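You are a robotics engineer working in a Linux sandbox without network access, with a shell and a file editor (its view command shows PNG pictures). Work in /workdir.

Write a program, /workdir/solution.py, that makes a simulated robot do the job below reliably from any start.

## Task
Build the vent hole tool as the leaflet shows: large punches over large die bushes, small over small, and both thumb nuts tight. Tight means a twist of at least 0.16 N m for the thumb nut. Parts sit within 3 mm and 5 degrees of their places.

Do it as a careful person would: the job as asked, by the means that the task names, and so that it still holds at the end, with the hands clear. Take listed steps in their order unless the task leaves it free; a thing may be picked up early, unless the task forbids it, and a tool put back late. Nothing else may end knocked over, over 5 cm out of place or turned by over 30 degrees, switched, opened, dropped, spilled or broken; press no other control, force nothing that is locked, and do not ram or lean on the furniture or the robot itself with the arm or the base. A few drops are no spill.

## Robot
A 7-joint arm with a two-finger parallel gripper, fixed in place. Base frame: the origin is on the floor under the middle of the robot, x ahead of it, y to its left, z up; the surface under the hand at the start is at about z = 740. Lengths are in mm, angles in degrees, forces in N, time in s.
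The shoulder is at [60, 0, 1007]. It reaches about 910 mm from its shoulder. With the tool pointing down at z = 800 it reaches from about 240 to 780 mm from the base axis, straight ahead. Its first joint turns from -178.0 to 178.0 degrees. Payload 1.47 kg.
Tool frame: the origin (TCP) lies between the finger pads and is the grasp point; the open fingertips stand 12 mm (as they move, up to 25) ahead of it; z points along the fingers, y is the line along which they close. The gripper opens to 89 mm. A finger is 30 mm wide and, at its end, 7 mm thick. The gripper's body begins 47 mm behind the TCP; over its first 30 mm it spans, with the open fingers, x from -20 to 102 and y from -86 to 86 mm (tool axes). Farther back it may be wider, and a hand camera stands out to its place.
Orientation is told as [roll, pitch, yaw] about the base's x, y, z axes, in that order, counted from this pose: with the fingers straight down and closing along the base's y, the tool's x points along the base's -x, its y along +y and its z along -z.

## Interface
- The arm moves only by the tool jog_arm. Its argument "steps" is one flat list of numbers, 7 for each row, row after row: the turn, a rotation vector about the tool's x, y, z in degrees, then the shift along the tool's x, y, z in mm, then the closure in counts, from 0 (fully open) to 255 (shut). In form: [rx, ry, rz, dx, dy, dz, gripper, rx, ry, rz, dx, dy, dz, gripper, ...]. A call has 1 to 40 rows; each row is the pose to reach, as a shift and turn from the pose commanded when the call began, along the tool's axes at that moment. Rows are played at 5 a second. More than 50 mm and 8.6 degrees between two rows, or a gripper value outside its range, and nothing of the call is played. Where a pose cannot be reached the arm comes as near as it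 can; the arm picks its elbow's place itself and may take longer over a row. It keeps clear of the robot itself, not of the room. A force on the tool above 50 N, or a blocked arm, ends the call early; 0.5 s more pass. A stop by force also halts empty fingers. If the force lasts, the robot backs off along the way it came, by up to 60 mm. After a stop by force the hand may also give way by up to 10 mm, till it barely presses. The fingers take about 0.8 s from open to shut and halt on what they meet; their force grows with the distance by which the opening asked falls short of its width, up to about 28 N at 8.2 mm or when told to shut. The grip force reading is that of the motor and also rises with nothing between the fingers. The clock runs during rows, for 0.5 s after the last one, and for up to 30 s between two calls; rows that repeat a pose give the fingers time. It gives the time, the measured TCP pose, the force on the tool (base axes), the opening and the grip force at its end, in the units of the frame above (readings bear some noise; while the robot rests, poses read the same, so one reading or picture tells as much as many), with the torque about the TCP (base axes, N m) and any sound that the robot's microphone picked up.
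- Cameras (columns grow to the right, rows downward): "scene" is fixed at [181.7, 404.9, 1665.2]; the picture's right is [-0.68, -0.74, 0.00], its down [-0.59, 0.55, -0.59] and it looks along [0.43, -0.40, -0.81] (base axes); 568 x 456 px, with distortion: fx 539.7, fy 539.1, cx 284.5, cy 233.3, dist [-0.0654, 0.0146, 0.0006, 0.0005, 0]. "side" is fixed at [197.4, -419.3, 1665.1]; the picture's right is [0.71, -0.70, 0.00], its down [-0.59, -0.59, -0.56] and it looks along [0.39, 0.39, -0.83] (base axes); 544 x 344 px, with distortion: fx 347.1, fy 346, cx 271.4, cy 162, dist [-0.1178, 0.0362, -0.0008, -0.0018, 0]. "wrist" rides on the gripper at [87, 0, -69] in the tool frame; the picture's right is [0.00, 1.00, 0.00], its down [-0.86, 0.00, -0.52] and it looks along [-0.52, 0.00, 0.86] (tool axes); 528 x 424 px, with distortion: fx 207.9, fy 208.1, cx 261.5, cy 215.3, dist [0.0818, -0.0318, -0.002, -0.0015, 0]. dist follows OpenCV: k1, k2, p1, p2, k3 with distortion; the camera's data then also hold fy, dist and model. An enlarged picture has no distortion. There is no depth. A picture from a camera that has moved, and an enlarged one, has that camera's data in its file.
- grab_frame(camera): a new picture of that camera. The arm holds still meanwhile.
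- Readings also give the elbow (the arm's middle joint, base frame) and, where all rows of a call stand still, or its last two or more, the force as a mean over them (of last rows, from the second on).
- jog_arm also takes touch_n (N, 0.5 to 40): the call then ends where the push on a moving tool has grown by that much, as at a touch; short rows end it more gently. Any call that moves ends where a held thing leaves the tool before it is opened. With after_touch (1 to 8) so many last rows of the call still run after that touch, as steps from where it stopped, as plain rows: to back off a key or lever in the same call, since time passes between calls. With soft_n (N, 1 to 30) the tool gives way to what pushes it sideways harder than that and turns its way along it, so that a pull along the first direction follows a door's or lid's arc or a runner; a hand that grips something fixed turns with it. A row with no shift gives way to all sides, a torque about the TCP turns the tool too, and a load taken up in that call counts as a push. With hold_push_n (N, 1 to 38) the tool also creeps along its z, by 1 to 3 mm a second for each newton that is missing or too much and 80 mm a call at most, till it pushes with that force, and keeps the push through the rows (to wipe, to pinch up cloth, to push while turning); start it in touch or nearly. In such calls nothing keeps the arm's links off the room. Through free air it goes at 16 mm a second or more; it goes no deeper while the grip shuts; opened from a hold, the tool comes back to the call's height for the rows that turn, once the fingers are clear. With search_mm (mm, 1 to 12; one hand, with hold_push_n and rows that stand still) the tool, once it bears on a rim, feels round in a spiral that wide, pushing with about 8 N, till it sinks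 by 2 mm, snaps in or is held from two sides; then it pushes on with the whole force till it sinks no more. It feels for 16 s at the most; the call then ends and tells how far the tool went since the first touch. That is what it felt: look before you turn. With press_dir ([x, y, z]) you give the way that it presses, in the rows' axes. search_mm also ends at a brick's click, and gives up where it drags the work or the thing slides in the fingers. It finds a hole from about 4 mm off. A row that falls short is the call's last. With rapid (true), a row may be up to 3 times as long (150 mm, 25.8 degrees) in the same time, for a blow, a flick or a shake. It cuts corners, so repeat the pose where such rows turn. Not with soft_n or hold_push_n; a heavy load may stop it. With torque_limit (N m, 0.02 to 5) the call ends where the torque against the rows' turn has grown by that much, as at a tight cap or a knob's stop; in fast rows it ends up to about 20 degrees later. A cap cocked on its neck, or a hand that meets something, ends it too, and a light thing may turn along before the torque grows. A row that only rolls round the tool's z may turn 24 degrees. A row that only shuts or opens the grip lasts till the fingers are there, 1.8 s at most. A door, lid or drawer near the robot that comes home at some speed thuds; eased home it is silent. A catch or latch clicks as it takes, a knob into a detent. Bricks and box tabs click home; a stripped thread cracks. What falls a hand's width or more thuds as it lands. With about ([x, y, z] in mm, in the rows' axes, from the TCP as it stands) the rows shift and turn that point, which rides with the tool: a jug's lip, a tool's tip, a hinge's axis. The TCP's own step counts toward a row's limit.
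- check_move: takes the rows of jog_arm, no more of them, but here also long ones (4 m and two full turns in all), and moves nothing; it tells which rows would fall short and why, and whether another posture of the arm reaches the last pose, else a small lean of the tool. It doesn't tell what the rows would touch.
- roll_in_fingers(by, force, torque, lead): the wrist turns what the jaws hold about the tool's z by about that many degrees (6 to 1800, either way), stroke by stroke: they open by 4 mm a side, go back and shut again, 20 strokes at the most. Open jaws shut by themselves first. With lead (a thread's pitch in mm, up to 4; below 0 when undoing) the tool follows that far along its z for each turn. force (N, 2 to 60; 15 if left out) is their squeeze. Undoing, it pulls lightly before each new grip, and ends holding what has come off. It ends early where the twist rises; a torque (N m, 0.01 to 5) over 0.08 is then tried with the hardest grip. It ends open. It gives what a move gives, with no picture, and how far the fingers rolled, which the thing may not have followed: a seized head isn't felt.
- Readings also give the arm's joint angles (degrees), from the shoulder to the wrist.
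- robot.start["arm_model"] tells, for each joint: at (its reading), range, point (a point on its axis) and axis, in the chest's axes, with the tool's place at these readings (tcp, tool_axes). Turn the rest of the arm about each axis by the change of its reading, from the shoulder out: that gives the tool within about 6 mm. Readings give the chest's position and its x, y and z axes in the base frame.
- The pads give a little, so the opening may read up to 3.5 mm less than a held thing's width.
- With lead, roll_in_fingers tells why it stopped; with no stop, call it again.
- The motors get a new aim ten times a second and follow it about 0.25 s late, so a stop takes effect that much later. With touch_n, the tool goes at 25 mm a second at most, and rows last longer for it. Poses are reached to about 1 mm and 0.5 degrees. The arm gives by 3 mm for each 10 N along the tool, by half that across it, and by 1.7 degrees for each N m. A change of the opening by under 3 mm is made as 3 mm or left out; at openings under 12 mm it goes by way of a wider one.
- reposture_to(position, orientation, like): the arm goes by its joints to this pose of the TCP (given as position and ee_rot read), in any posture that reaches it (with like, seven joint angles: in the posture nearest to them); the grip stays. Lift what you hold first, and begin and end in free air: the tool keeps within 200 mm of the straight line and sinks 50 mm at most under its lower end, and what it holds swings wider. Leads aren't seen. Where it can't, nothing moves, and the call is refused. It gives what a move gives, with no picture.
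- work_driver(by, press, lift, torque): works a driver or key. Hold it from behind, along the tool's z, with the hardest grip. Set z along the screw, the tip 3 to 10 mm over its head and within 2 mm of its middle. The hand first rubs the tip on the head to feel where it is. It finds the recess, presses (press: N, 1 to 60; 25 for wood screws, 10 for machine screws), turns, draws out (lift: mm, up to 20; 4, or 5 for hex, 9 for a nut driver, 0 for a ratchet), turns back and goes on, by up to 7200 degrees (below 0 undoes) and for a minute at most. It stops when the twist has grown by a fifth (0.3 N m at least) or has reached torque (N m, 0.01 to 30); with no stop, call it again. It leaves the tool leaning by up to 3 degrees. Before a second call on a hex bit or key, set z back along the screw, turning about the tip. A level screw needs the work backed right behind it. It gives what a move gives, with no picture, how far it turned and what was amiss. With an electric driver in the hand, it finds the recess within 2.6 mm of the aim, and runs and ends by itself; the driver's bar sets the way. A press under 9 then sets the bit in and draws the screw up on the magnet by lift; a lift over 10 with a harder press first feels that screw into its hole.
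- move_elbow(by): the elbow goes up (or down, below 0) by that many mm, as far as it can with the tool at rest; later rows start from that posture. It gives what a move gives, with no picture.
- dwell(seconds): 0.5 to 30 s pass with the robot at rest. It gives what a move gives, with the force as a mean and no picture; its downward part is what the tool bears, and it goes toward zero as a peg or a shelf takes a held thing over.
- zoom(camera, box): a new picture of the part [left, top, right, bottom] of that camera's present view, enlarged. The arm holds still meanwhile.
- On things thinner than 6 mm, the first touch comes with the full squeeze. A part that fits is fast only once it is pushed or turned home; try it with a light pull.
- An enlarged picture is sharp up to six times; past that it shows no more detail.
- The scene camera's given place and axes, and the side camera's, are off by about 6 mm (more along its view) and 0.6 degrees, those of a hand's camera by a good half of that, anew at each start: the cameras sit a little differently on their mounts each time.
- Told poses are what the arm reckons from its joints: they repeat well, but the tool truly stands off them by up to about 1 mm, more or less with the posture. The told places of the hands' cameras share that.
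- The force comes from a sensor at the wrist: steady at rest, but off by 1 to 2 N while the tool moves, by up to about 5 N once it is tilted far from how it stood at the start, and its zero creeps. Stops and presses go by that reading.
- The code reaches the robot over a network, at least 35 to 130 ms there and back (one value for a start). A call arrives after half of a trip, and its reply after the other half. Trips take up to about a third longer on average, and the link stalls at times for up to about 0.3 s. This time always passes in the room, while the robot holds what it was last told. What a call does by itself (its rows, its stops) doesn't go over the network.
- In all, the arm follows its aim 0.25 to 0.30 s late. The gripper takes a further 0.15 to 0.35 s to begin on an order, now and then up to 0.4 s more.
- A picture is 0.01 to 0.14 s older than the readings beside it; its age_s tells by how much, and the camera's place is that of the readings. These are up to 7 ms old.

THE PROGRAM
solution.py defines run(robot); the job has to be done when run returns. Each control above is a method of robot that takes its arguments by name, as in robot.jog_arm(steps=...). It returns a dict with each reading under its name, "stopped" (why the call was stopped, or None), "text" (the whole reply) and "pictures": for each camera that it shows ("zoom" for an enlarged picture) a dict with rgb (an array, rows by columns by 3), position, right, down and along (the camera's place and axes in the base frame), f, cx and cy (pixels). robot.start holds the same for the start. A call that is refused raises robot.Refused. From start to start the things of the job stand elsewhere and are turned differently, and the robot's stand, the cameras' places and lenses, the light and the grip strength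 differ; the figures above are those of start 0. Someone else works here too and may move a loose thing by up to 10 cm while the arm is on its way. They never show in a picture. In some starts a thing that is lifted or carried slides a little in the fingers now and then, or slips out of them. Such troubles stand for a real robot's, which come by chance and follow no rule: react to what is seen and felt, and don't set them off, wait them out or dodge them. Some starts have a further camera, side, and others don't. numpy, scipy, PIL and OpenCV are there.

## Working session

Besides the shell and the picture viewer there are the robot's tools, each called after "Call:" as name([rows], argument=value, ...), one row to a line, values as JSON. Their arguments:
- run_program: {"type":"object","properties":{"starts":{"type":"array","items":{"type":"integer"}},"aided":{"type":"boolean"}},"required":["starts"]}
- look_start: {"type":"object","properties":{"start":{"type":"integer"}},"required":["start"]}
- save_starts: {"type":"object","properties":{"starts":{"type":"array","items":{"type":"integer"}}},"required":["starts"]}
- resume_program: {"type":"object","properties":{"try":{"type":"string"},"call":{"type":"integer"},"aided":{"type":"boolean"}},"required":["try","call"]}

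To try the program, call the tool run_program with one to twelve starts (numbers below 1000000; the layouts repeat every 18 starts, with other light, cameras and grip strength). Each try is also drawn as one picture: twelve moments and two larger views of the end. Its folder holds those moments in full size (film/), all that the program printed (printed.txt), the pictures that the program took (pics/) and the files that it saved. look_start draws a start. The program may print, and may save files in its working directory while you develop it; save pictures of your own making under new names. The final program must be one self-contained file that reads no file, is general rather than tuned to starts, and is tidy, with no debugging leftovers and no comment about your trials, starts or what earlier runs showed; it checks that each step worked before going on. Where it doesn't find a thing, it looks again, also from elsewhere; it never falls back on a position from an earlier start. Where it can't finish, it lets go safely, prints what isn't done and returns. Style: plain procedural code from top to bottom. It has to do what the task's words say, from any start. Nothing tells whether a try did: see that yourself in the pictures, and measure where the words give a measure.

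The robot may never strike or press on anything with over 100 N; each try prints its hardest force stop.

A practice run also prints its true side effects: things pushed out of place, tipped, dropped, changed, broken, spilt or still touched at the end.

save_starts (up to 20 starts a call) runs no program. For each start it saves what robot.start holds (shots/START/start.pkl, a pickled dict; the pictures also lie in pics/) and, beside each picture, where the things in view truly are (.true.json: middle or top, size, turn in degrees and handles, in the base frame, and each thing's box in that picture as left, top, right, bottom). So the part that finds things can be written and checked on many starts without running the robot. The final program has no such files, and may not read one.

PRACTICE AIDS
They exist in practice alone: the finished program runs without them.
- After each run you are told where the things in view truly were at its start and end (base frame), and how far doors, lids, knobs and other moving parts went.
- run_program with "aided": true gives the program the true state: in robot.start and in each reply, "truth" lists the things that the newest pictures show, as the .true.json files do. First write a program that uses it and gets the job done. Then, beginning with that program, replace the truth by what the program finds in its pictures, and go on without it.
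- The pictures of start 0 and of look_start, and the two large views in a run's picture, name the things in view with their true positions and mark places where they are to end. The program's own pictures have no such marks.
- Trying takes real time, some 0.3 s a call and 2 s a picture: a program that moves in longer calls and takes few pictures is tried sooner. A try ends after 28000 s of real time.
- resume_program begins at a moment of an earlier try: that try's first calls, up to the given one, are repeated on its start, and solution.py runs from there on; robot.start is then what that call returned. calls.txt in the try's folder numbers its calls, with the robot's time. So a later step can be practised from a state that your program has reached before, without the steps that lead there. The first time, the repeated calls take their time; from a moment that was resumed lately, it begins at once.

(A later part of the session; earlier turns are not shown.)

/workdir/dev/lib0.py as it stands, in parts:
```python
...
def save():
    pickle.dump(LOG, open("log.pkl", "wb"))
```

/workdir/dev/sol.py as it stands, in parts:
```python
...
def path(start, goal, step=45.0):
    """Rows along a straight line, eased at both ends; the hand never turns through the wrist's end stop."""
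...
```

Call:
run_program(starts=[108,109,110,111,112,113,114,115,116,117,118,119])

```text
start 108: the program ran to its end; ended at 1064 s after 513 calls; force stops 0; side effects: none; picture: runs/041_start108/film.png
truly, at the start (base frame, mm): large die bush middle [786.0, 241.0, 751.0], turned 44.0 degrees; large spring sleeve middle [774.0, -383.0, 751.0], turned 3.0 degrees; large punch middle [821.0, -256.0, 760.0], turned 44.0 degrees; small die bush middle [632.0, 170.0, 751.0], turned -53.0 degrees; small spring sleeve middle [673.0, -30.0, 751.0], turned -71.0 degrees; small punch middle [775.0, 17.0, 760.0], turned -143.0 degrees; large die bush middle [691.0, 165.0, 751.0], turned -173.0 degrees; large spring sleeve middle [480.0, -144.0, 751.0], turned 90.0 degrees; large punch middle [670.0, -294.0, 760.0], turned -79.0 degrees; small die bush middle [496.0, 174.0, 751.0], turned -178.0 degrees; small spring sleeve middle [520.0, -239.0, 751.0], turned 44.0 degrees; small punch middle [510.0, -421.0, 760.0], turned 151.0 degrees; punch guide middle [639.0, 308.0, 746.0], turned -90.0 degrees; striker bar middle [726.0, 326.0, 745.0], turned -84.0 degrees; brass spacer middle [790.0, 110.0, 747.0], turned 129.0 degrees; buffer ring middle [696.0, -119.0, 744.0], turned -151.0 degrees
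truly, at the end (base frame, mm): large die bush middle [610.0, 100.0, 761.0], turned -64.0 degrees; large spring sleeve middle [610.0, 101.0, 796.0], turned -35.0 degrees; large punch middle [610.0, 101.0, 796.0], turned 3.0 degrees; small spring sleeve middle [610.0, 0.0, 796.0], turned 149.0 degrees; small punch middle [610.0, 67.0, 796.0], turned 148.0 degrees; large die bush middle [610.0, 34.0, 761.0], turned -127.0 degrees; large spring sleeve middle [610.0, 34.0, 796.0], turned 41.0 degrees; large punch middle [610.0, 34.0, 796.0], turned 6.0 degrees; small die bush middle [610.0, 66.0, 761.0], turned 78.0 degrees; small spring sleeve middle [610.0, 67.0, 796.0], turned -19.0 degrees; small punch middle [610.0, 0.0, 796.0], turned -106.0 degrees; punch guide middle [610.0, 50.0, 782.0], turned -90.0 degrees; striker bar middle [610.0, 50.0, 822.0], turned 90.0 degrees; brass spacer middle [610.0, -34.0, 769.0], turned 116.0 degrees; buffer ring middle [610.0, 134.0, 831.0], turned -128.0 degrees; brass spacer middle [610.0, 134.0, 769.0], turned -59.0 degrees

start 109: the program ran to its end; ended at 1253 s after 667 calls; force stops 0; side effects: none; picture: runs/041_start109/film.png
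truly, at the start (base frame, mm): large die bush middle [672.0, -47.0, 751.0], turned 34.0 degrees; large spring sleeve middle [412.0, -220.0, 751.0], turned 116.0 degrees; large punch middle [551.0, -299.0, 760.0], turned 79.0 degrees; small die bush middle [723.0, -57.0, 751.0], turned 70.0 degrees; small spring sleeve middle [486.0, -278.0, 751.0], turned 163.0 degrees; small punch middle [368.0, -463.0, 760.0], turned 154.0 degrees; large die bush middle [422.0, 377.0, 751.0], turned 160.0 degrees; large spring sleeve middle [540.0, -340.0, 751.0], turned 176.0 degrees; large punch middle [678.0, -140.0, 760.0], turned 149.0 degrees; small die bush middle [568.0, 384.0, 751.0], turned 119.0 degrees; small spring sleeve middle [617.0, -239.0, 751.0], turned 57.0 degrees; small punch middle [673.0, -194.0, 760.0], turned -33.0 degrees; punch guide middle [443.0, 182.0, 746.0], turned -157.0 degrees; striker bar middle [641.0, 187.0, 745.0], turned -85.0 degrees; brass spacer middle [755.0, -4.0, 747.0], turned -137.0 degrees; buffer ring middle [635.0, 11.0, 744.0], turned 48.0 degrees
truly, at the end (base frame, mm): large die bush middle [560.0, -66.0, 761.0], turned -22.0 degrees; large spring sleeve middle [560.0, 0.0, 796.0], turned 73.0 degrees; large punch middle [560.0, -66.0, 796.0], turned 50.0 degrees; small spring sleeve middle [560.0, -100.0, 796.0], turned -97.0 degrees; small punch middle [560.0, -100.0, 796.0], turned 157.0 degrees; large die bush middle [560.0, 0.0, 761.0], turned 19.0 degrees; large spring sleeve middle [560.0, -66.0, 796.0], turned 167.0 degrees; large punch middle [560.0, 0.0, 796.0], turned 101.0 degrees; small spring sleeve middle [560.0, -34.0, 796.0], turned -10.0 degrees; punch guide middle [560.0, -50.0, 782.0], turned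 -90.0 degrees; striker bar middle [560.0, -50.0, 822.0], turned -90.0 degrees; buffer ring middle [560.0, -134.0, 831.0], turned 31.0 degrees; brass spacer middle [560.0, 34.0, 769.0], turned -17.0 degrees; buffer ring middle [560.0, 34.0, 831.0], turned -135.0 degrees; thumb nut middle [560.0, -134.0, 844.0], turned -6.0 degrees; thumb nut middle [560.0, 34.0, 844.0], turned -133.0 degrees

start 110: the program ran to its end; ended at 1081 s after 516 calls; force stops 0; side effects: none; picture: runs/041_start110/film.png
truly, at the start (base frame, mm): large die bush middle [763.0, 277.0, 751.0], turned 41.0 degrees; large spring sleeve middle [493.0, -98.0, 751.0], turned -160.0 degrees; large punch middle [560.0, -109.0, 760.0], turned -172.0 degrees; small die bush middle [523.0, 128.0, 751.0], turned 48.0 degrees; small spring sleeve middle [431.0, -426.0, 751.0], turned -70.0 degrees; small punch middle [749.0, -262.0, 760.0], turned 119.0 degrees; large die bush middle [513.0, 169.0, 751.0], turned -53.0 degrees; large spring sleeve middle [682.0, -163.0, 751.0], turned 153.0 degrees; large punch middle [784.0, -377.0, 760.0], turned 32.0 degrees; small die bush middle [474.0, 102.0, 751.0], turned 87.0 degrees; small spring sleeve middle [477.0, -179.0, 751.0], turned -106.0 degrees; small punch middle [657.0, -321.0, 760.0], turned -130.0 degrees; punch guide middle [623.0, 219.0, 746.0], turned -93.0 degrees; striker bar middle [714.0, 70.0, 745.0], turned 101.0 degrees; brass spacer middle [658.0, -237.0, 747.0], turned -69.0 degrees; buffer ring middle [662.0, -119.0, 744.0], turned 161.0 degrees
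truly, at the end (base frame, mm): large die bush middle [610.0, -49.0, 761.0], turned -66.0 degrees; large spring sleeve middle [610.0, -115.0, 796.0], turned 144.0 degrees; large punch middle [610.0, -115.0, 796.0], turned 140.0 degrees; small die bush middle [611.0, -84.0, 761.0], turned -57.0 degrees; small spring sleeve middle [610.0, -150.0, 796.0], turned 45.0 degrees; small punch middle [610.0, -83.0, 796.0], turned 54.0 degrees; large die bush middle [610.0, -116.0, 761.0], turned -133.0 degrees; large spring sleeve middle [610.0, -49.0, 796.0], turned 93.0 degrees; large punch middle [610.0, -49.0, 796.0], turned 0.0 degrees; small die bush middle [611.0, -150.0, 761.0], turned 163.0 degrees; small spring sleeve middle [610.0, -83.0, 796.0], turned 7.0 degrees; small punch middle [610.0, -150.0, 796.0], turned -42.0 degrees; punch guide middle [610.0, -100.0, 782.0], turned -90.0 degrees; striker bar middle [610.0, -100.0, 822.0], turned -90.0 degrees; brass spacer middle [610.0, -184.0, 769.0], turned -55.0 degrees; buffer ring middle [610.0, -184.0, 831.0], turned 165.0 degrees

start 111: the program ran to its end; ended at 1006 s after 477 calls; force stops 0; side effects: none; picture: runs/041_start111/film.png
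truly, at the start (base frame, mm): large die bush middle [740.0, 177.0, 751.0], turned 74.0 degrees; large spring sleeve middle [671.0, 17.0, 751.0], turned -25.0 degrees; large punch middle [682.0, 164.0, 760.0], turned 126.0 degrees; small die bush middle [584.0, 219.0, 751.0], turned 42.0 degrees; small spring sleeve middle [490.0, -391.0, 751.0], turned -91.0 degrees; small punch middle [505.0, -170.0, 760.0], turned -133.0 degrees; large die bush middle [692.0, 111.0, 751.0], turned -81.0 degrees; large spring sleeve middle [602.0, -183.0, 751.0], turned 97.0 degrees; large punch middle [642.0, -39.0, 760.0], turned -35.0 degrees; small die bush middle [828.0, 286.0, 751.0], turned -27.0 degrees; small spring sleeve middle [620.0, -126.0, 751.0], turned 80.0 degrees; small punch middle [558.0, -148.0, 760.0], turned 104.0 degrees; punch guide middle [471.0, -25.0, 746.0], turned 109.0 degrees; striker bar middle [503.0, 272.0, 745.0], turned -79.0 degrees; brass spacer middle [670.0, 395.0, 747.0], turned 41.0 degrees; buffer ring middle [436.0, 144.0, 744.0], turned 0.0 degrees
truly, at the end (base frame, mm): large spring sleeve middle [560.0, -16.0, 796.0], turned -94.0 degrees; large punch middle [560.0, 50.0, 796.0], turned 51.0 degrees; small die bush middle [560.0, -50.0, 761.0], turned 109.0 degrees; small spring sleeve middle [561.0, 16.0, 796.0], turned -139.0 degrees; small punch middle [560.0, -50.0, 796.0], turned -165.0 degrees; large die bush middle [560.0, -16.0, 761.0], turned -31.0 degrees; large spring sleeve middle [560.0, 50.0, 796.0], turned 40.0 degrees; large punch middle [560.0, -16.0, 796.0], turned -92.0 degrees; small spring sleeve middle [560.0, -50.0, 796.0], turned 152.0 degrees; small punch middle [560.0, 16.0, 796.0], turned -142.0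 degrees; punch guide middle [560.0, 0.0, 782.0], turned -90.0 degrees; striker bar middle [560.0, 0.0, 822.0], turned -90.0 degrees; brass spacer middle [560.0, 84.0, 769.0], turned 8.0 degrees; buffer ring middle [560.0, 84.0, 831.0], turned -14.0 degrees; brass spacer middle [560.0, -84.0, 769.0], turned 133.0 degrees; buffer ring middle [560.0, -84.0, 831.0], turned 135.0 degrees

start 112: the program ran to its end; ended at 1010 s after 478 calls; force stops 0; side effects: none; picture: runs/041_start112/film.png
truly, at the start (base frame, mm): large die bush middle [637.0, -12.0, 751.0], turned -79.0 degrees; large spring sleeve middle [574.0, -178.0, 751.0], turned -166.0 degrees; large punch middle [466.0, 46.0, 760.0], turned -124.0 degrees; small die bush middle [488.0, 193.0, 751.0], turned -179.0 degrees; small spring sleeve middle [698.0, 60.0, 751.0], turned -19.0 degrees; small punch middle [666.0, -219.0, 760.0], turned 23.0 degrees; large die bush middle [617.0, 305.0, 751.0], turned 74.0 degrees; large spring sleeve middle [503.0, -160.0, 751.0], turned -149.0 degrees; large punch middle [745.0, -52.0, 760.0], turned 168.0 degrees; small die bush middle [447.0, 186.0, 751.0], turned -10.0 degrees; small spring sleeve middle [508.0, -281.0, 751.0], turned -95.0 degrees; small punch middle [747.0, -176.0, 760.0], turned -87.0 degrees; punch guide middle [641.0, 158.0, 746.0], turned -96.0 degrees; striker bar middle [356.0, 197.0, 745.0], turned 87.0 degrees; brass spacer middle [744.0, 109.0, 747.0], turned -9.0 degrees; buffer ring middle [725.0, 165.0, 744.0], turned -169.0 degrees
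truly, at the end (base frame, mm): large die bush middle [561.0, 50.0, 761.0], turned -167.0 degrees; large spring sleeve middle [560.0, -16.0, 796.0], turned 146.0 degrees; large punch middle [560.0, -16.0, 796.0], turned 169.0 degrees; small die bush middle [560.0, 15.0, 761.0], turned 67.0 degrees; small spring sleeve middle [560.0, 16.0, 796.0], turned 66.0 degrees; large die bush middle [560.0, -16.0, 761.0], turned -22.0 degrees; large spring sleeve middle [560.0, 50.0, 796.0], turned 155.0 degrees; large punch middle [560.0, 50.0, 796.0], turned 142.0 degrees; small die bush middle [560.0, -50.0, 761.0], turned 54.0 degrees; small spring sleeve middle [560.0, -50.0, 796.0], turned -3.0 degrees; small punch middle [560.0, 16.0, 796.0], turned 25.0 degrees; punch guide middle [560.0, 0.0, 782.0], turned -90.0 degrees; striker bar middle [560.0, 0.0, 822.0], turned 90.0 degrees; brass spacer middle [560.0, -84.0, 769.0], turned -64.0 degrees; buffer ring middle [560.0, -84.0, 831.0], turned 153.0 degrees; brass spacer middle [560.0, 84.0, 769.0], turned -81.0 degrees

start 113: the program ran to its end; ended at 1057 s after 517 calls; force stops 0; side effects: none; picture: runs/041_start113/film.png
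truly, at the start (base frame, mm): large die bush middle [696.0, -141.0, 751.0], turned -76.0 degrees; large spring sleeve middle [743.0, -340.0, 751.0], turned 141.0 degrees; large punch middle [604.0, -150.0, 760.0], turned 123.0 degrees; small die bush middle [396.0, 52.0, 751.0], turned -90.0 degrees; small spring sleeve middle [583.0, -192.0, 751.0], turned -62.0 degrees; small punch middle [654.0, -83.0, 760.0], turned 174.0 degrees; large die bush middle [486.0, -110.0, 751.0], turned -72.0 degrees; large spring sleeve middle [580.0, -553.0, 751.0], turned 142.0 degrees; large punch middle [525.0, -184.0, 760.0], turned 0.0 degrees; small die bush middle [430.0, 179.0, 751.0], turned 177.0 degrees; small spring sleeve middle [633.0, -199.0, 751.0], turned 143.0 degrees; small punch middle [440.0, -456.0, 760.0], turned 152.0 degrees; punch guide middle [581.0, 298.0, 746.0], turned 85.0 degrees; striker bar middle [699.0, 71.0, 745.0], turned -92.0 degrees; brass spacer middle [364.0, 157.0, 747.0], turned 147.0 degrees; buffer ring middle [427.0, -102.0, 744.0], turned 2.0 degrees
truly, at the end (base frame, mm): large die bush middle [560.0, -66.0, 761.0], turned -124.0 degrees; large spring sleeve middle [559.0, 1.0, 796.0], turned 99.0 degrees; large punch middle [559.0, 0.0, 796.0], turned 71.0 degrees; small die bush middle [560.0, -34.0, 761.0], turned 145.0 degrees; small spring sleeve middle [560.0, -99.0, 796.0], turned -114.0 degrees; small punch middle [560.0, -34.0, 796.0], turned 107.0 degrees; large die bush middle [560.0, 0.0, 761.0], turned -169.0 degrees; large spring sleeve middle [559.0, -66.0, 796.0], turned 120.0 degrees; large punch middle [559.0, -65.0, 796.0], turned -61.0 degrees; small die bush middle [560.0, -100.0, 761.0], turned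 -120.0 degrees; small spring sleeve middle [560.0, -34.0, 796.0], turned 72.0 degrees; small punch middle [559.0, -99.0, 796.0], turned 150.0 degrees; punch guide middle [560.0, -50.0, 782.0], turned -90.0 degrees; striker bar middle [560.0, -50.0, 822.0], turned -90.0 degrees; brass spacer middle [560.0, 34.0, 769.0], turned 132.0 degrees; buffer ring middle [560.0, 33.0, 831.0], turned 25.0 degrees

start 114: the program ran to its end; ended at 1010 s after 470 calls; force stops 0; side effects: none; picture: runs/041_start114/film.png
truly, at the start (base frame, mm): large die bush middle [415.0, 306.0, 751.0], turned 28.0 degrees; large spring sleeve middle [762.0, -235.0, 751.0], turned -3.0 degrees; large punch middle [501.0, -272.0, 760.0], turned -67.0 degrees; small die bush middle [485.0, 541.0, 751.0], turned -63.0 degrees; small spring sleeve middle [630.0, 148.0, 751.0], turned 73.0 degrees; small punch middle [541.0, -171.0, 760.0], turned 0.0 degrees; large die bush middle [505.0, 208.0, 751.0], turned -155.0 degrees; large spring sleeve middle [605.0, -93.0, 751.0], turned -137.0 degrees; large punch middle [546.0, -342.0, 760.0], turned -125.0 degrees; small die bush middle [549.0, 278.0, 751.0], turned -157.0 degrees; small spring sleeve middle [553.0, -86.0, 751.0], turned -160.0 degrees; small punch middle [801.0, -280.0, 760.0], turned 144.0 degrees; punch guide middle [574.0, 425.0, 746.0], turned -78.0 degrees; striker bar middle [733.0, 442.0, 745.0], turned -81.0 degrees; brass spacer middle [627.0, -33.0, 747.0], turned 18.0 degrees; buffer ring middle [491.0, -58.0, 744.0], turned -93.0 degrees
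truly, at the end (base frame, mm): large die bush middle [560.0, 84.0, 761.0], turned 56.0 degrees; large spring sleeve middle [560.0, 150.0, 796.0], turned -51.0 degrees; large punch middle [560.0, 83.0, 796.0], turned 25.0 degrees; small die bush middle [560.0, 116.0, 761.0], turned 155.0 degrees; small spring sleeve middle [559.0, 50.0, 796.0], turned 141.0 degrees; small punch middle [559.0, 50.0, 796.0], turned 79.0 degrees; large die bush middle [561.0, 150.0, 761.0], turned 127.0 degrees; large spring sleeve middle [560.0, 84.0, 796.0], turned -54.0 degrees; large punch middle [560.0, 150.0, 796.0], turned -150.0 degrees; small die bush middle [560.0, 50.0, 761.0], turned -97.0 degrees; small spring sleeve middle [560.0, 116.0, 796.0], turned 120.0 degrees; small punch middle [560.0, 116.0, 796.0], turned -121.0 degrees; punch guide middle [560.0, 100.0, 782.0], turned -90.0 degrees; striker bar middle [560.0, 100.0, 822.0], turned 90.0 degrees; brass spacer middle [560.0, 184.0, 769.0], turned 44.0 degrees; buffer ring middle [560.0, 16.0, 831.0], turned -85.0 degrees

start 115: the program ran to its end; ended at 1012 s after 480 calls; force stops 0; side effects: none; picture: runs/041_start115/film.png
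truly, at the start (base frame, mm): large die bush middle [621.0, 188.0, 751.0], turned 0.0 degrees; large spring sleeve middle [442.0, 43.0, 751.0], turned 127.0 degrees; large punch middle [504.0, -315.0, 760.0], turned 68.0 degrees; small die bush middle [614.0, 300.0, 751.0], turned -42.0 degrees; small spring sleeve middle [399.0, -3.0, 751.0], turned -74.0 degrees; small punch middle [623.0, -248.0, 760.0], turned -50.0 degrees; large die bush middle [555.0, 54.0, 751.0], turned -128.0 degrees; large spring sleeve middle [557.0, -392.0, 751.0], turned -64.0 degrees; large punch middle [498.0, -161.0, 760.0], turned -113.0 degrees; small die bush middle [482.0, 38.0, 751.0], turned -179.0 degrees; small spring sleeve middle [725.0, -50.0, 751.0], turned 16.0 degrees; small punch middle [690.0, -52.0, 760.0], turned 163.0 degrees; punch guide middle [470.0, 449.0, 746.0], turned -75.0 degrees; striker bar middle [697.0, 363.0, 745.0], turned 108.0 degrees; brass spacer middle [551.0, 4.0, 747.0], turned -78.0 degrees; buffer ring middle [533.0, 200.0, 744.0], turned 110.0 degrees
truly, at the end (base frame, mm): large die bush middle [611.0, 34.0, 761.0], turned -131.0 degrees; large spring sleeve middle [610.0, 101.0, 796.0], turned 53.0 degrees; large punch middle [610.0, 34.0, 796.0], turned 164.0 degrees; small die bush middle [611.0, 0.0, 761.0], turned 19.0 degrees; small spring sleeve middle [610.0, 66.0, 796.0], turned -163.0 degrees; large die bush middle [610.0, 100.0, 761.0], turned 144.0 degrees; large spring sleeve middle [610.0, 34.0, 796.0], turned -94.0 degrees; large punch middle [610.0, 101.0, 796.0], turned -152.0 degrees; small die bush middle [610.0, 66.0, 761.0], turned 94.0 degrees; small spring sleeve middle [610.0, 0.0, 796.0], turned 80.0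 degrees; small punch middle [610.0, 66.0, 796.0], turned -118.0 degrees; punch guide middle [610.0, 50.0, 782.0], turned -90.0 degrees; striker bar middle [610.0, 50.0, 822.0], turned -90.0 degrees; brass spacer middle [610.0, 134.0, 769.0], turned -57.0 degrees; buffer ring middle [610.0, 134.0, 831.0], turned 102.0 degrees; brass spacer middle [610.0, -34.0, 769.0], turned -133.0 degrees

start 116: the program ran to its end; ended at 1018 s after 481 calls; force stops 0; side effects: none; picture: runs/041_start116/film.png
truly, at the start (base frame, mm): large die bush middle [507.0, 307.0, 751.0], turned 175.0 degrees; large spring sleeve middle [443.0, 152.0, 751.0], turned -40.0 degrees; large punch middle [635.0, 306.0, 760.0], turned -151.0 degrees; small die bush middle [645.0, 398.0, 751.0], turned 178.0 degrees; small spring sleeve middle [631.0, 196.0, 751.0], turned -150.0 degrees; small punch middle [687.0, 308.0, 760.0], turned 40.0 degrees; large die bush middle [725.0, 547.0, 751.0], turned -171.0 degrees; large spring sleeve middle [770.0, 40.0, 751.0], turned 20.0 degrees; large punch middle [729.0, -24.0, 760.0], turned -102.0 degrees; small die bush middle [528.0, 732.0, 751.0], turned -155.0 degrees; small spring sleeve middle [495.0, 33.0, 751.0], turned -30.0 degrees; small punch middle [536.0, 8.0, 760.0], turned -117.0 degrees; punch guide middle [456.0, 534.0, 746.0], turned -102.0 degrees; striker bar middle [602.0, 605.0, 745.0], turned -90.0 degrees; brass spacer middle [616.0, 116.0, 747.0], turned 14.0 degrees; buffer ring middle [658.0, 239.0, 744.0], turned -73.0 degrees
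truly, at the end (base frame, mm): large die bush middle [560.0, 284.0, 761.0], turned -99.0 degrees; large spring sleeve middle [560.0, 350.0, 796.0], turned -138.0 degrees; large punch middle [560.0, 350.0, 796.0], turned 121.0 degrees; small die bush middle [561.0, 250.0, 761.0], turned -127.0 degrees; small spring sleeve middle [560.0, 249.0, 796.0], turned -93.0 degrees; small punch middle [560.0, 315.0, 796.0], turned 89.0 degrees; large die bush middle [560.0, 350.0, 761.0], turned 67.0 degrees; large spring sleeve middle [560.0, 283.0, 796.0], turned 84.0 degrees; large punch middle [560.0, 283.0, 796.0], turned -40.0 degrees; small die bush middle [560.0, 316.0, 761.0], turned 64.0 degrees; small spring sleeve middle [560.0, 315.0, 796.0], turned -125.0 degrees; small punch middle [559.0, 249.0, 796.0], turned -66.0 degrees; punch guide middle [560.0, 300.0, 782.0], turned -90.0 degrees; striker bar middle [560.0, 300.0, 822.0], turned -90.0 degrees; brass spacer middle [560.0, 216.0, 769.0], turned 19.0 degrees; buffer ring middle [560.0, 216.0, 831.0], turned -70.0 degrees

start 117: the program ran to its end; ended at 1436 s after 696 calls; force stops 0; side effects: none; picture: runs/041_start117/film.png
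truly, at the start (base frame, mm): large die bush middle [594.0, 20.0, 751.0], turned -65.0 degrees; large spring sleeve middle [627.0, 157.0, 751.0], turned 114.0 degrees; large punch middle [388.0, -253.0, 760.0], turned -167.0 degrees; small die bush middle [405.0, 264.0, 751.0], turned -145.0 degrees; small spring sleeve middle [794.0, -118.0, 751.0], turned -132.0 degrees; small punch middle [489.0, -270.0, 760.0], turned -117.0 degrees; large die bush middle [426.0, 580.0, 751.0], turned 149.0 degrees; large spring sleeve middle [556.0, 62.0, 751.0], turned 90.0 degrees; large punch middle [677.0, 194.0, 760.0], turned 149.0 degrees; small die bush middle [484.0, 421.0, 751.0], turned -146.0 degrees; small spring sleeve middle [524.0, -71.0, 751.0], turned 64.0 degrees; small punch middle [515.0, 59.0, 760.0], turned -167.0 degrees; punch guide middle [589.0, 553.0, 746.0], turned -76.0 degrees; striker bar middle [725.0, 462.0, 745.0], turned -76.0 degrees; brass spacer middle [438.0, 196.0, 747.0], turned -11.0 degrees; buffer ring middle [808.0, -72.0, 744.0], turned 41.0 degrees
truly, at the end (base frame, mm): large die bush middle [561.0, 250.0, 761.0], turned -158.0 degrees; large spring sleeve middle [560.0, 184.0, 796.0], turned 164.0 degrees; large punch middle [560.0, 250.0, 796.0], turned -128.0 degrees; small die bush middle [560.0, 216.0, 761.0], turned 96.0 degrees; small spring sleeve middle [560.0, 150.0, 796.0], turned -63.0 degrees; small punch middle [560.0, 216.0, 796.0], turned -10.0 degrees; large die bush middle [560.0, 184.0, 761.0], turned 158.0 degrees; large spring sleeve middle [560.0, 249.0, 796.0], turned 98.0 degrees; large punch middle [560.0, 184.0, 796.0], turned -170.0 degrees; small die bush middle [560.0, 150.0, 761.0], turned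 -101.0 degrees; small spring sleeve middle [560.0, 216.0, 796.0], turned 162.0 degrees; small punch middle [560.0, 150.0, 796.0], turned -115.0 degrees; punch guide middle [560.0, 200.0, 782.0], turned -90.0 degrees; striker bar middle [560.0, 200.0, 822.0], turned 90.0 degrees; brass spacer middle [560.0, 284.0, 769.0], turned -2.0 degrees; buffer ring middle [560.0, 284.0, 831.0], turned 70.0 degrees

start 118: the program ran to its end; ended at 1096 s after 541 calls; force stops 0; side effects: none; picture: runs/041_start118/film.png
truly, at the start (base frame, mm): large die bush middle [614.0, 277.0, 751.0], turned -95.0 degrees; large spring sleeve middle [574.0, -102.0, 751.0], turned -14.0 degrees; large punch middle [552.0, 2.0, 760.0], turned 113.0 degrees; small die bush middle [348.0, 589.0, 751.0], turned 115.0 degrees; small spring sleeve middle [629.0, 176.0, 751.0], turned -42.0 degrees; small punch middle [672.0, 5.0, 760.0], turned 173.0 degrees; large die bush middle [615.0, 604.0, 751.0], turned -143.0 degrees; large spring sleeve middle [521.0, -214.0, 751.0], turned -161.0 degrees; large punch middle [563.0, -222.0, 760.0], turned -147.0 degrees; small die bush middle [475.0, 408.0, 751.0], turned 17.0 degrees; small spring sleeve middle [556.0, 39.0, 751.0], turned 3.0 degrees; small punch middle [529.0, -112.0, 760.0], turned 3.0 degrees; punch guide middle [609.0, 465.0, 746.0], turned -98.0 degrees; striker bar middle [718.0, 434.0, 745.0], turned -114.0 degrees; brass spacer middle [375.0, 531.0, 747.0], turned -156.0 degrees; buffer ring middle [495.0, -75.0, 744.0], turned -103.0 degrees
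truly, at the end (base frame, mm): large die bush middle [560.0, 184.0, 761.0], turned -39.0 degrees; large spring sleeve middle [560.0, 250.0, 796.0], turned -70.0 degrees; large punch middle [560.0, 185.0, 796.0], turned 173.0 degrees; small die bush middle [560.0, 216.0, 761.0], turned -39.0 degrees; small spring sleeve middle [561.0, 151.0, 796.0], turned -18.0 degrees; small punch middle [561.0, 217.0, 796.0], turned -120.0 degrees; large die bush middle [560.0, 250.0, 761.0], turned 73.0 degrees; large spring sleeve middle [560.0, 184.0, 796.0], turned -70.0 degrees; large punch middle [560.0, 251.0, 796.0], turned -71.0 degrees; small die bush middle [560.0, 150.0, 761.0], turned 62.0 degrees; small spring sleeve middle [561.0, 216.0, 796.0], turned 44.0 degrees; small punch middle [561.0, 150.0, 796.0], turned 69.0 degrees; punch guide middle [560.0, 200.0, 782.0], turned -90.0 degrees; striker bar middle [560.0, 200.0, 822.0], turned -90.0 degrees; brass spacer middle [560.0, 284.0, 769.0], turned 171.0 degrees; buffer ring middle [560.0, 116.0, 831.0], turned -83.0 degrees

start 119: the program ran to its end; ended at 1199 s after 609 calls; force stops 0; side effects: none; picture: runs/041_start119/film.png
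truly, at the start (base frame, mm): large die bush middle [500.0, 378.0, 751.0], turned 171.0 degrees; large spring sleeve middle [710.0, -1.0, 751.0], turned 164.0 degrees; large punch middle [519.0, -112.0, 760.0], turned 99.0 degrees; small die bush middle [554.0, 28.0, 751.0], turned 157.0 degrees; small spring sleeve middle [741.0, -55.0, 751.0], turned 160.0 degrees; small punch middle [805.0, -163.0, 760.0], turned 20.0 degrees; large die bush middle [762.0, 171.0, 751.0], turned 129.0 degrees; large spring sleeve middle [785.0, -53.0, 751.0], turned 10.0 degrees; large punch middle [565.0, -375.0, 760.0], turned -164.0 degrees; small die bush middle [638.0, 168.0, 751.0], turned -65.0 degrees; small spring sleeve middle [616.0, -101.0, 751.0], turned -57.0 degrees; small punch middle [709.0, 46.0, 760.0], turned 98.0 degrees; punch guide middle [576.0, 432.0, 746.0], turned 86.0 degrees; striker bar middle [799.0, 397.0, 745.0], turned -75.0 degrees; brass spacer middle [601.0, 242.0, 747.0], turned 95.0 degrees; buffer ring middle [664.0, 57.0, 744.0], turned 154.0 degrees
truly, at the end (base frame, mm): large die bush middle [611.0, 100.0, 761.0], turned 55.0 degrees; large spring sleeve middle [610.0, 34.0, 796.0], turned -121.0 degrees; large punch middle [610.0, 34.0, 796.0], turned 172.0 degrees; small spring sleeve middle [610.0, 0.0, 796.0], turned -133.0 degrees; small punch middle [610.0, 0.0, 796.0], turned 92.0 degrees; large die bush middle [610.0, 33.0, 761.0], turned 65.0 degrees; large spring sleeve middle [610.0, 100.0, 796.0], turned -53.0 degrees; small die bush middle [610.0, 0.0, 761.0], turned -96.0 degrees; small spring sleeve middle [611.0, 66.0, 796.0], turned 111.0 degrees; small punch middle [611.0, 66.0, 796.0], turned 169.0 degrees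; punch guide middle [610.0, 50.0, 782.0], turned -90.0 degrees; striker bar middle [610.0, 50.0, 822.0], turned 90.0 degrees; brass spacer middle [610.0, -35.0, 769.0], turned 64.0 degrees; buffer ring middle [610.0, -34.0, 831.0], turned 154.0 degrees; brass spacer middle [610.0, 134.0, 769.0], turned 25.0 degrees; buffer ring middle [610.0, 134.0, 831.0], turned -170.0 degrees
```

```bash
cd /workdir; cmp solution.py final_041.py && cmp solution.py runs/041_start108/solution.py && echo same; ls runs/041_start108 runs/041_start108/film; for r in runs/041_*; do echo "$r printed: [$(cat $r/printed.txt)]"; done; head -5 runs/041_start109/calls.txt | cut -c1-250; grep -n "roll_in" runs/041_start109/calls.txt | cut -c1-300
```

```text
same
runs/041_start108:
calls.txt
film
film.png
pics
printed.txt
solution.py

runs/041_start108/film:
00_0s.png
01_32s.png
02_87s.png
03_115s.png
04_166s.png
05_211s.png
06_299s.png
07_378s.png
08_520s.png
09_646s.png
10_957s.png
11_1064s.png
runs/041_start108 printed: []
runs/041_start109 printed: []
runs/041_start110 printed: []
runs/041_start111 printed: []
runs/041_start112 printed: []
runs/041_start113 printed: []
runs/041_start114 printed: []
runs/041_start115 printed: []
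runs/041_start116 printed: []
runs/041_start117 printed: []
runs/041_start118 printed: []
runs/041_start119 printed: []
1 3.5 s reposture_to
2 5.0 s jog_arm
3 5.1 s zoom
4 5.1 s zoom
5 5.2 s zoom
519:519 808.8 s roll_in_fingers
520:520 870.4 s roll_in_fingers
521:521 895.7 s roll_in_fingers
522:522 908.0 s roll_in_fingers
658:658 1136.6 s roll_in_fingers
659:659 1199.3 s roll_in_fingers
660:660 1233.8 s roll_in_fingers
661:661 1246.5 s roll_in_fingers
```

```bash
cd /workdir; python3 - <<'E'
from PIL import Image, ImageDraw
import glob
runs=sorted(glob.glob('runs/041_*'))
for part,name in ((runs[:6],'a'),(runs[6:],'b')):
    S=Image.new('RGB',(1920,1080))
    for k,r in enumerate(part):
        im=Image.open(r+'/film.png').convert('RGB'); w,h=im.size
        c=im.crop((0,600,w,h)).resize((960,int((h-600)*960/w)))
        ImageDraw.Draw(c).text((4,4),r[9:],fill=(255,255,0))
        S.paste(c,((k%2)*960,(k//2)*360))
    S.save('pics/%s.png'%name)
E
```

```text
(no output)
```

View /workdir/pics/a.png

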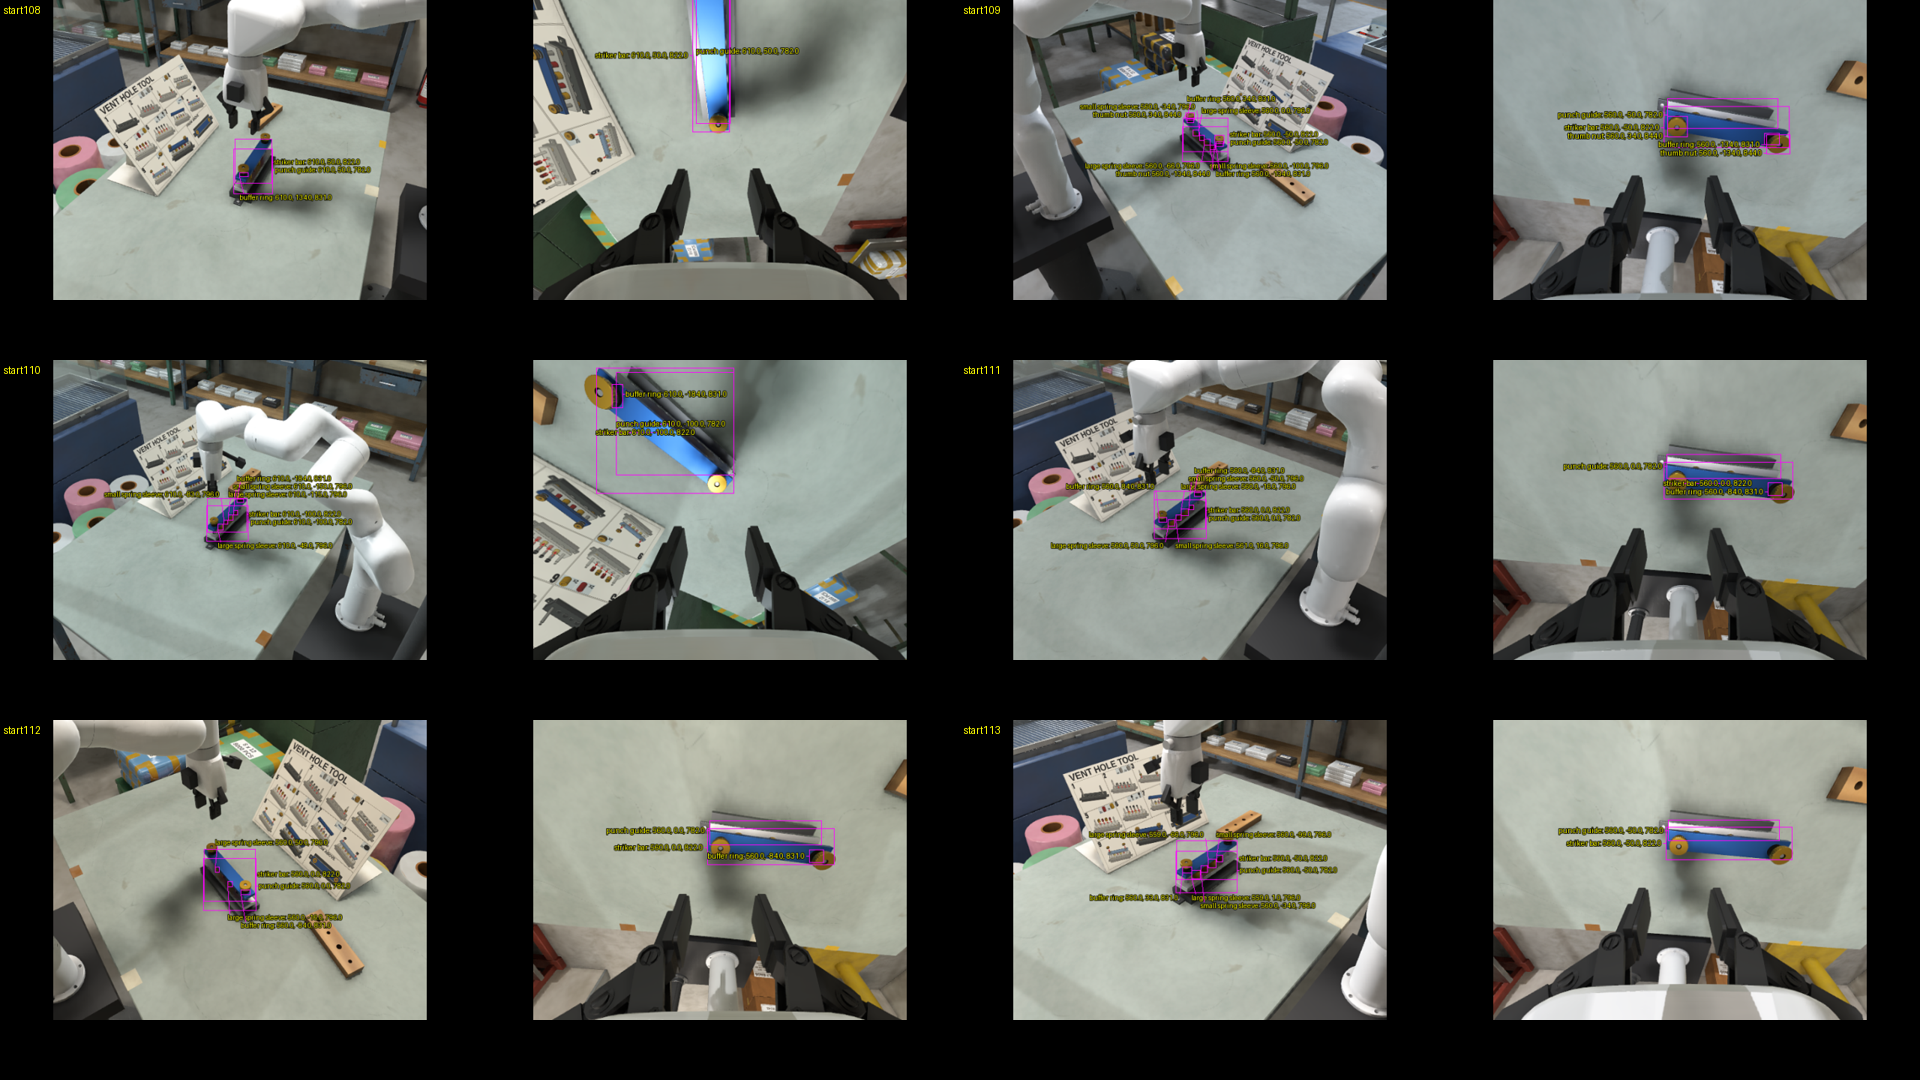

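View /workdir/pics/b.png

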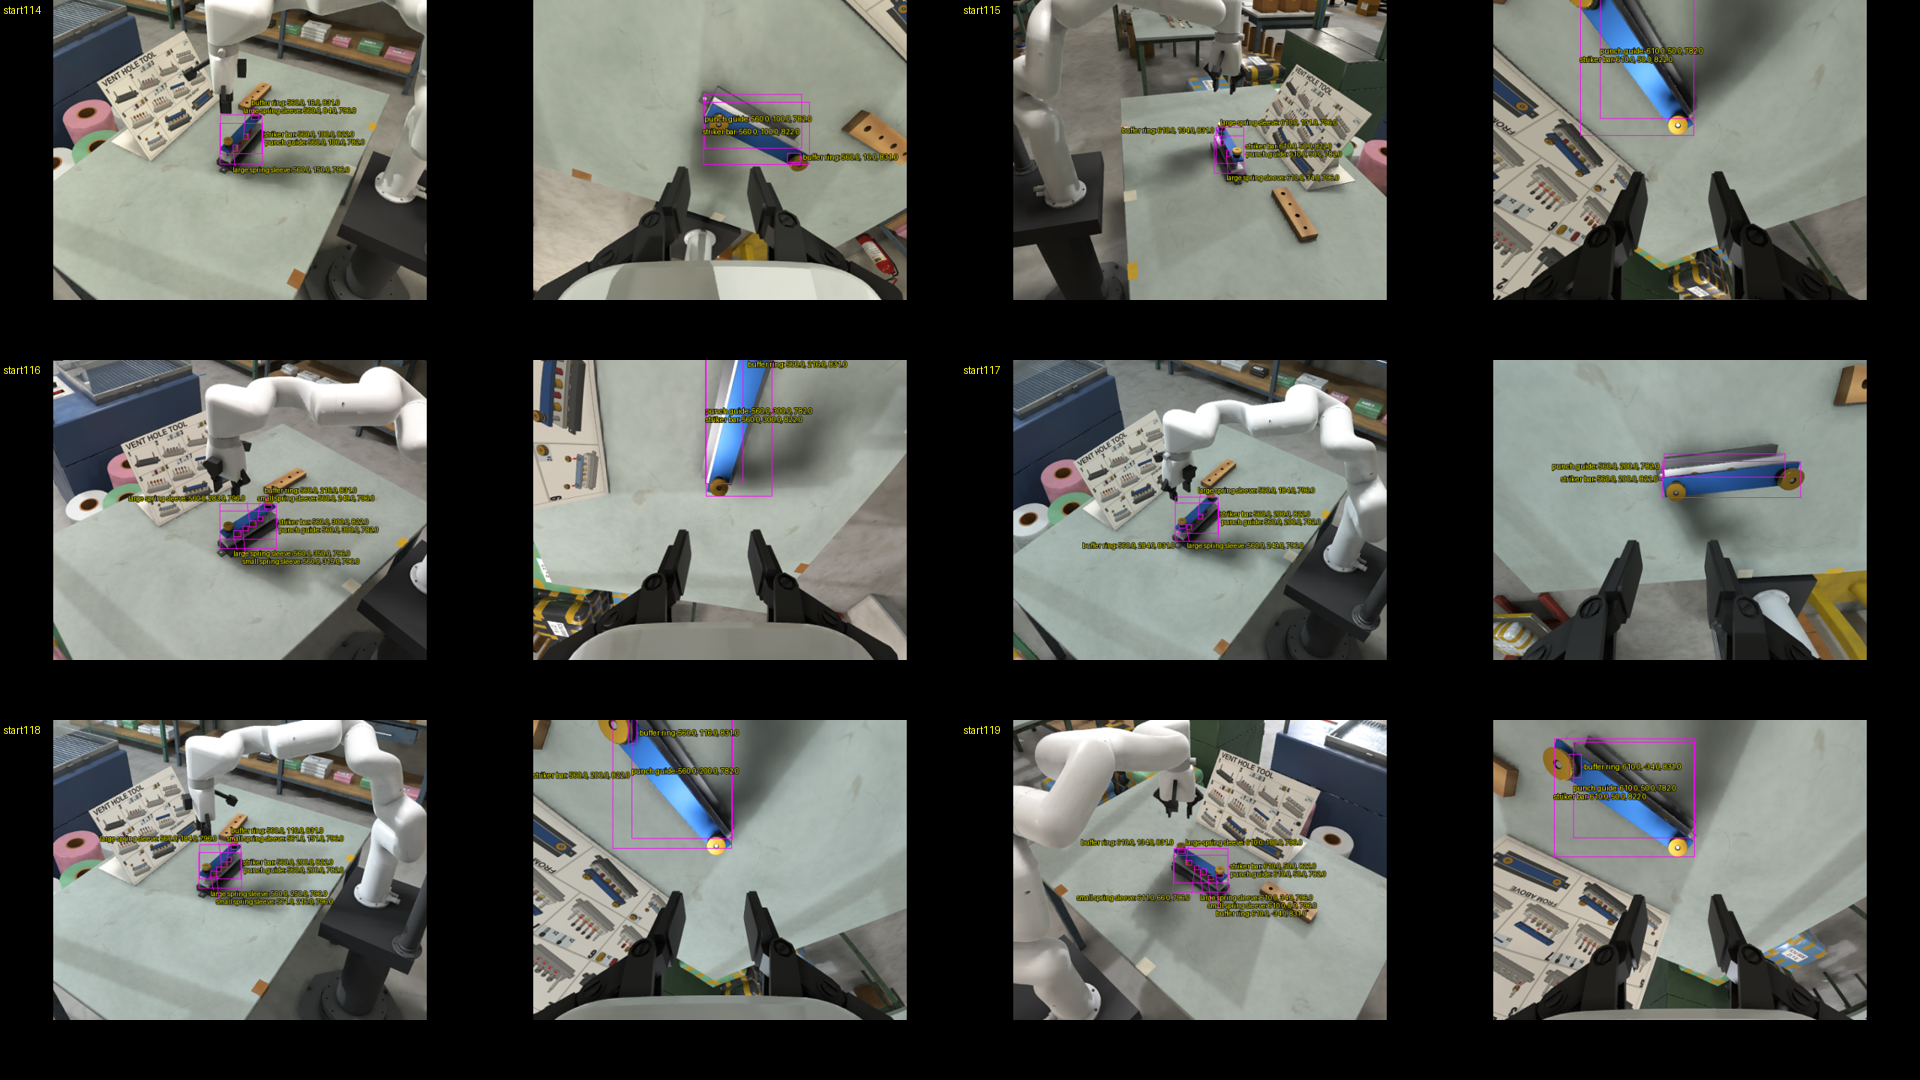

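```bash
cd /workdir; for r in runs/041_*; do python3 - $r <<'E'
import sys
r=sys.argv[1]
L=[l.strip() for l in open(r+'/calls.txt')]
C=[l.split() for l in L]
names=[c[3] for c in C]
s=''.join({'zoom':'z','jog_arm':'j','reposture_to':'p','roll_in_fingers':'R'}.get(n,'?') for n in names)
import re
trip=[m.start() for m in re.finditer('zzz',s)]
print(r[9:],len(L),'surveys',len(trip)/6,'rolls',[len(m.group()) for m in re.finditer('R+',s)],'extra',[l for l in L if len(l.split())>4][:3])
E
done; ls runs/041_start109/pics | wc -l; ls runs/041_start109/pics | head -4; cat runs/041_start109/pics/$(ls runs/041_start109/pics | grep json | head -1) | cut -c1-400
```

```text
start108 513 surveys 1.0 rolls [4, 4] extra []
start109 667 surveys 6.0 rolls [4, 4] extra []
start110 516 surveys 2.0 rolls [4, 4] extra []
start111 477 surveys 1.0 rolls [4, 4] extra []
start112 478 surveys 2.0 rolls [4, 4] extra []
start113 517 surveys 2.0 rolls [4, 4] extra []
start114 470 surveys 1.0 rolls [4, 4] extra []
start115 480 surveys 2.0 rolls [4, 4] extra []
start116 481 surveys 1.0 rolls [4, 4] extra []
start117 696 surveys 4.0 rolls [4, 4] extra []
start118 541 surveys 3.0 rolls [4, 4] extra []
start119 609 surveys 4.0 rolls [4, 4] extra []
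490
000_scene.json
000_scene.png
000_side.json
000_side.png
{"position": [37.7, -753.9, 1464.7], "right": [0.8123, -0.5832, 0.0], "down": [-0.3721, -0.5183, -0.77], "along": [0.4491, 0.6255, -0.638], "f": 483.4, "cx": 284.5, "cy": 233.3, "fy": 482.9, "dist": [-0.0654, 0.0146, 0.0006, 0.0005, 0], "model": "radial", "age_s": 0.104}
```

```bash
cd /workdir; ls runs/041_start109/pics | sed -n 7,16p; python3 - <<'E'
import glob,re,os
from PIL import Image, ImageDraw
ims=[]
for r in sorted(glob.glob('runs/041_*')):
    C=[l.split() for l in open(r+'/calls.txt')]
    s=''.join({'zoom':'z','jog_arm':'j','reposture_to':'p','roll_in_fingers':'R'}.get(c[3],'?') for c in C)
    P=sorted(glob.glob(r+'/pics/*zoom*.png'),key=lambda f:int(os.path.basename(f).split('_')[0]))
    trip=[m.start() for m in re.finditer('zzz',s)]
    for i in trip[6::6]:
        n=s[:i].count('z'); j=s.rfind('z',0,i)
        print(r[9:],C[j][1],C[i][1],s[max(j-14,0):i+3],len(P),s.count('z'))
        im=Image.open(P[n-1]).convert('RGB').resize((320,257)); ImageDraw.Draw(im).text((4,4),'%s %s s'%(r[9:],C[j][1]),fill=(255,0,255)); ims.append(im)
S=Image.new('RGB',(1920,257*3))
for k,im in enumerate(ims): S.paste(im,((k%6)*320,(k//6)*257))
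S.save('pics/a.png')
E
```

```text
003_zoom.json
003_zoom.png
005_zoom.json
005_zoom.png
006_zoom.json
006_zoom.png
008_zoom.json
008_zoom.png
009_zoom.json
009_zoom.png
start109 204.4 208.6 zjjzjjjjjzjzjjzjjzzz 242 242
start109 467.0 477.2 jjjjzjpzjjzjjjzjjjpjzzz 242 242
start109 924.2 932.3 Rjjjzjpzjjzjjjzjjjpjzzz 242 242
start109 984.0 988.9 jjjjjjzjjjjjjpzjjzzz 242 242
start109 1022.1 1029.2 zzjzzzjzjjzjjjzjjpjzzz 242 242
start110 119.5 124.8 jjzjjjjjzjpzjjzjjzzz 162 162
start112 210.5 215.1 zjjzjjjjjzjzjjzjjzzz 153 153
start113 66.3 75.3 jzjzjzjzjjzjjjzjjjpjzzz 158 158
start115 171.7 177.1 jjzjjjjjzjpzjjzjjzzz 152 152
start117 452.6 464.4 jjjjzjpzjjzjjjzjjjpjzzz 237 237
start117 802.0 810.8 jjjjjjjzjjzjjjzjjpjzzz 237 237
start117 893.1 906.9 zjjzjjjjjjpzjjzjjjjjjjpjzzz 237 237
start118 369.5 379.8 jjjjzjpzjjzjjjzjjjpjzzz 179 179
start118 582.0 590.1 jjjjjjpzjjzjjjzjjjpjzzz 179 179
start119 170.6 175.5 jjzjjjjjzjpzjjzjjzzz 203 203
start119 234.5 244.4 jjjjjzjzjjzjjjzjjjpjzzz 203 203
start119 903.0 913.5 Rjjjzjpzjjzjjjzjjjpjzzz 203 203
```

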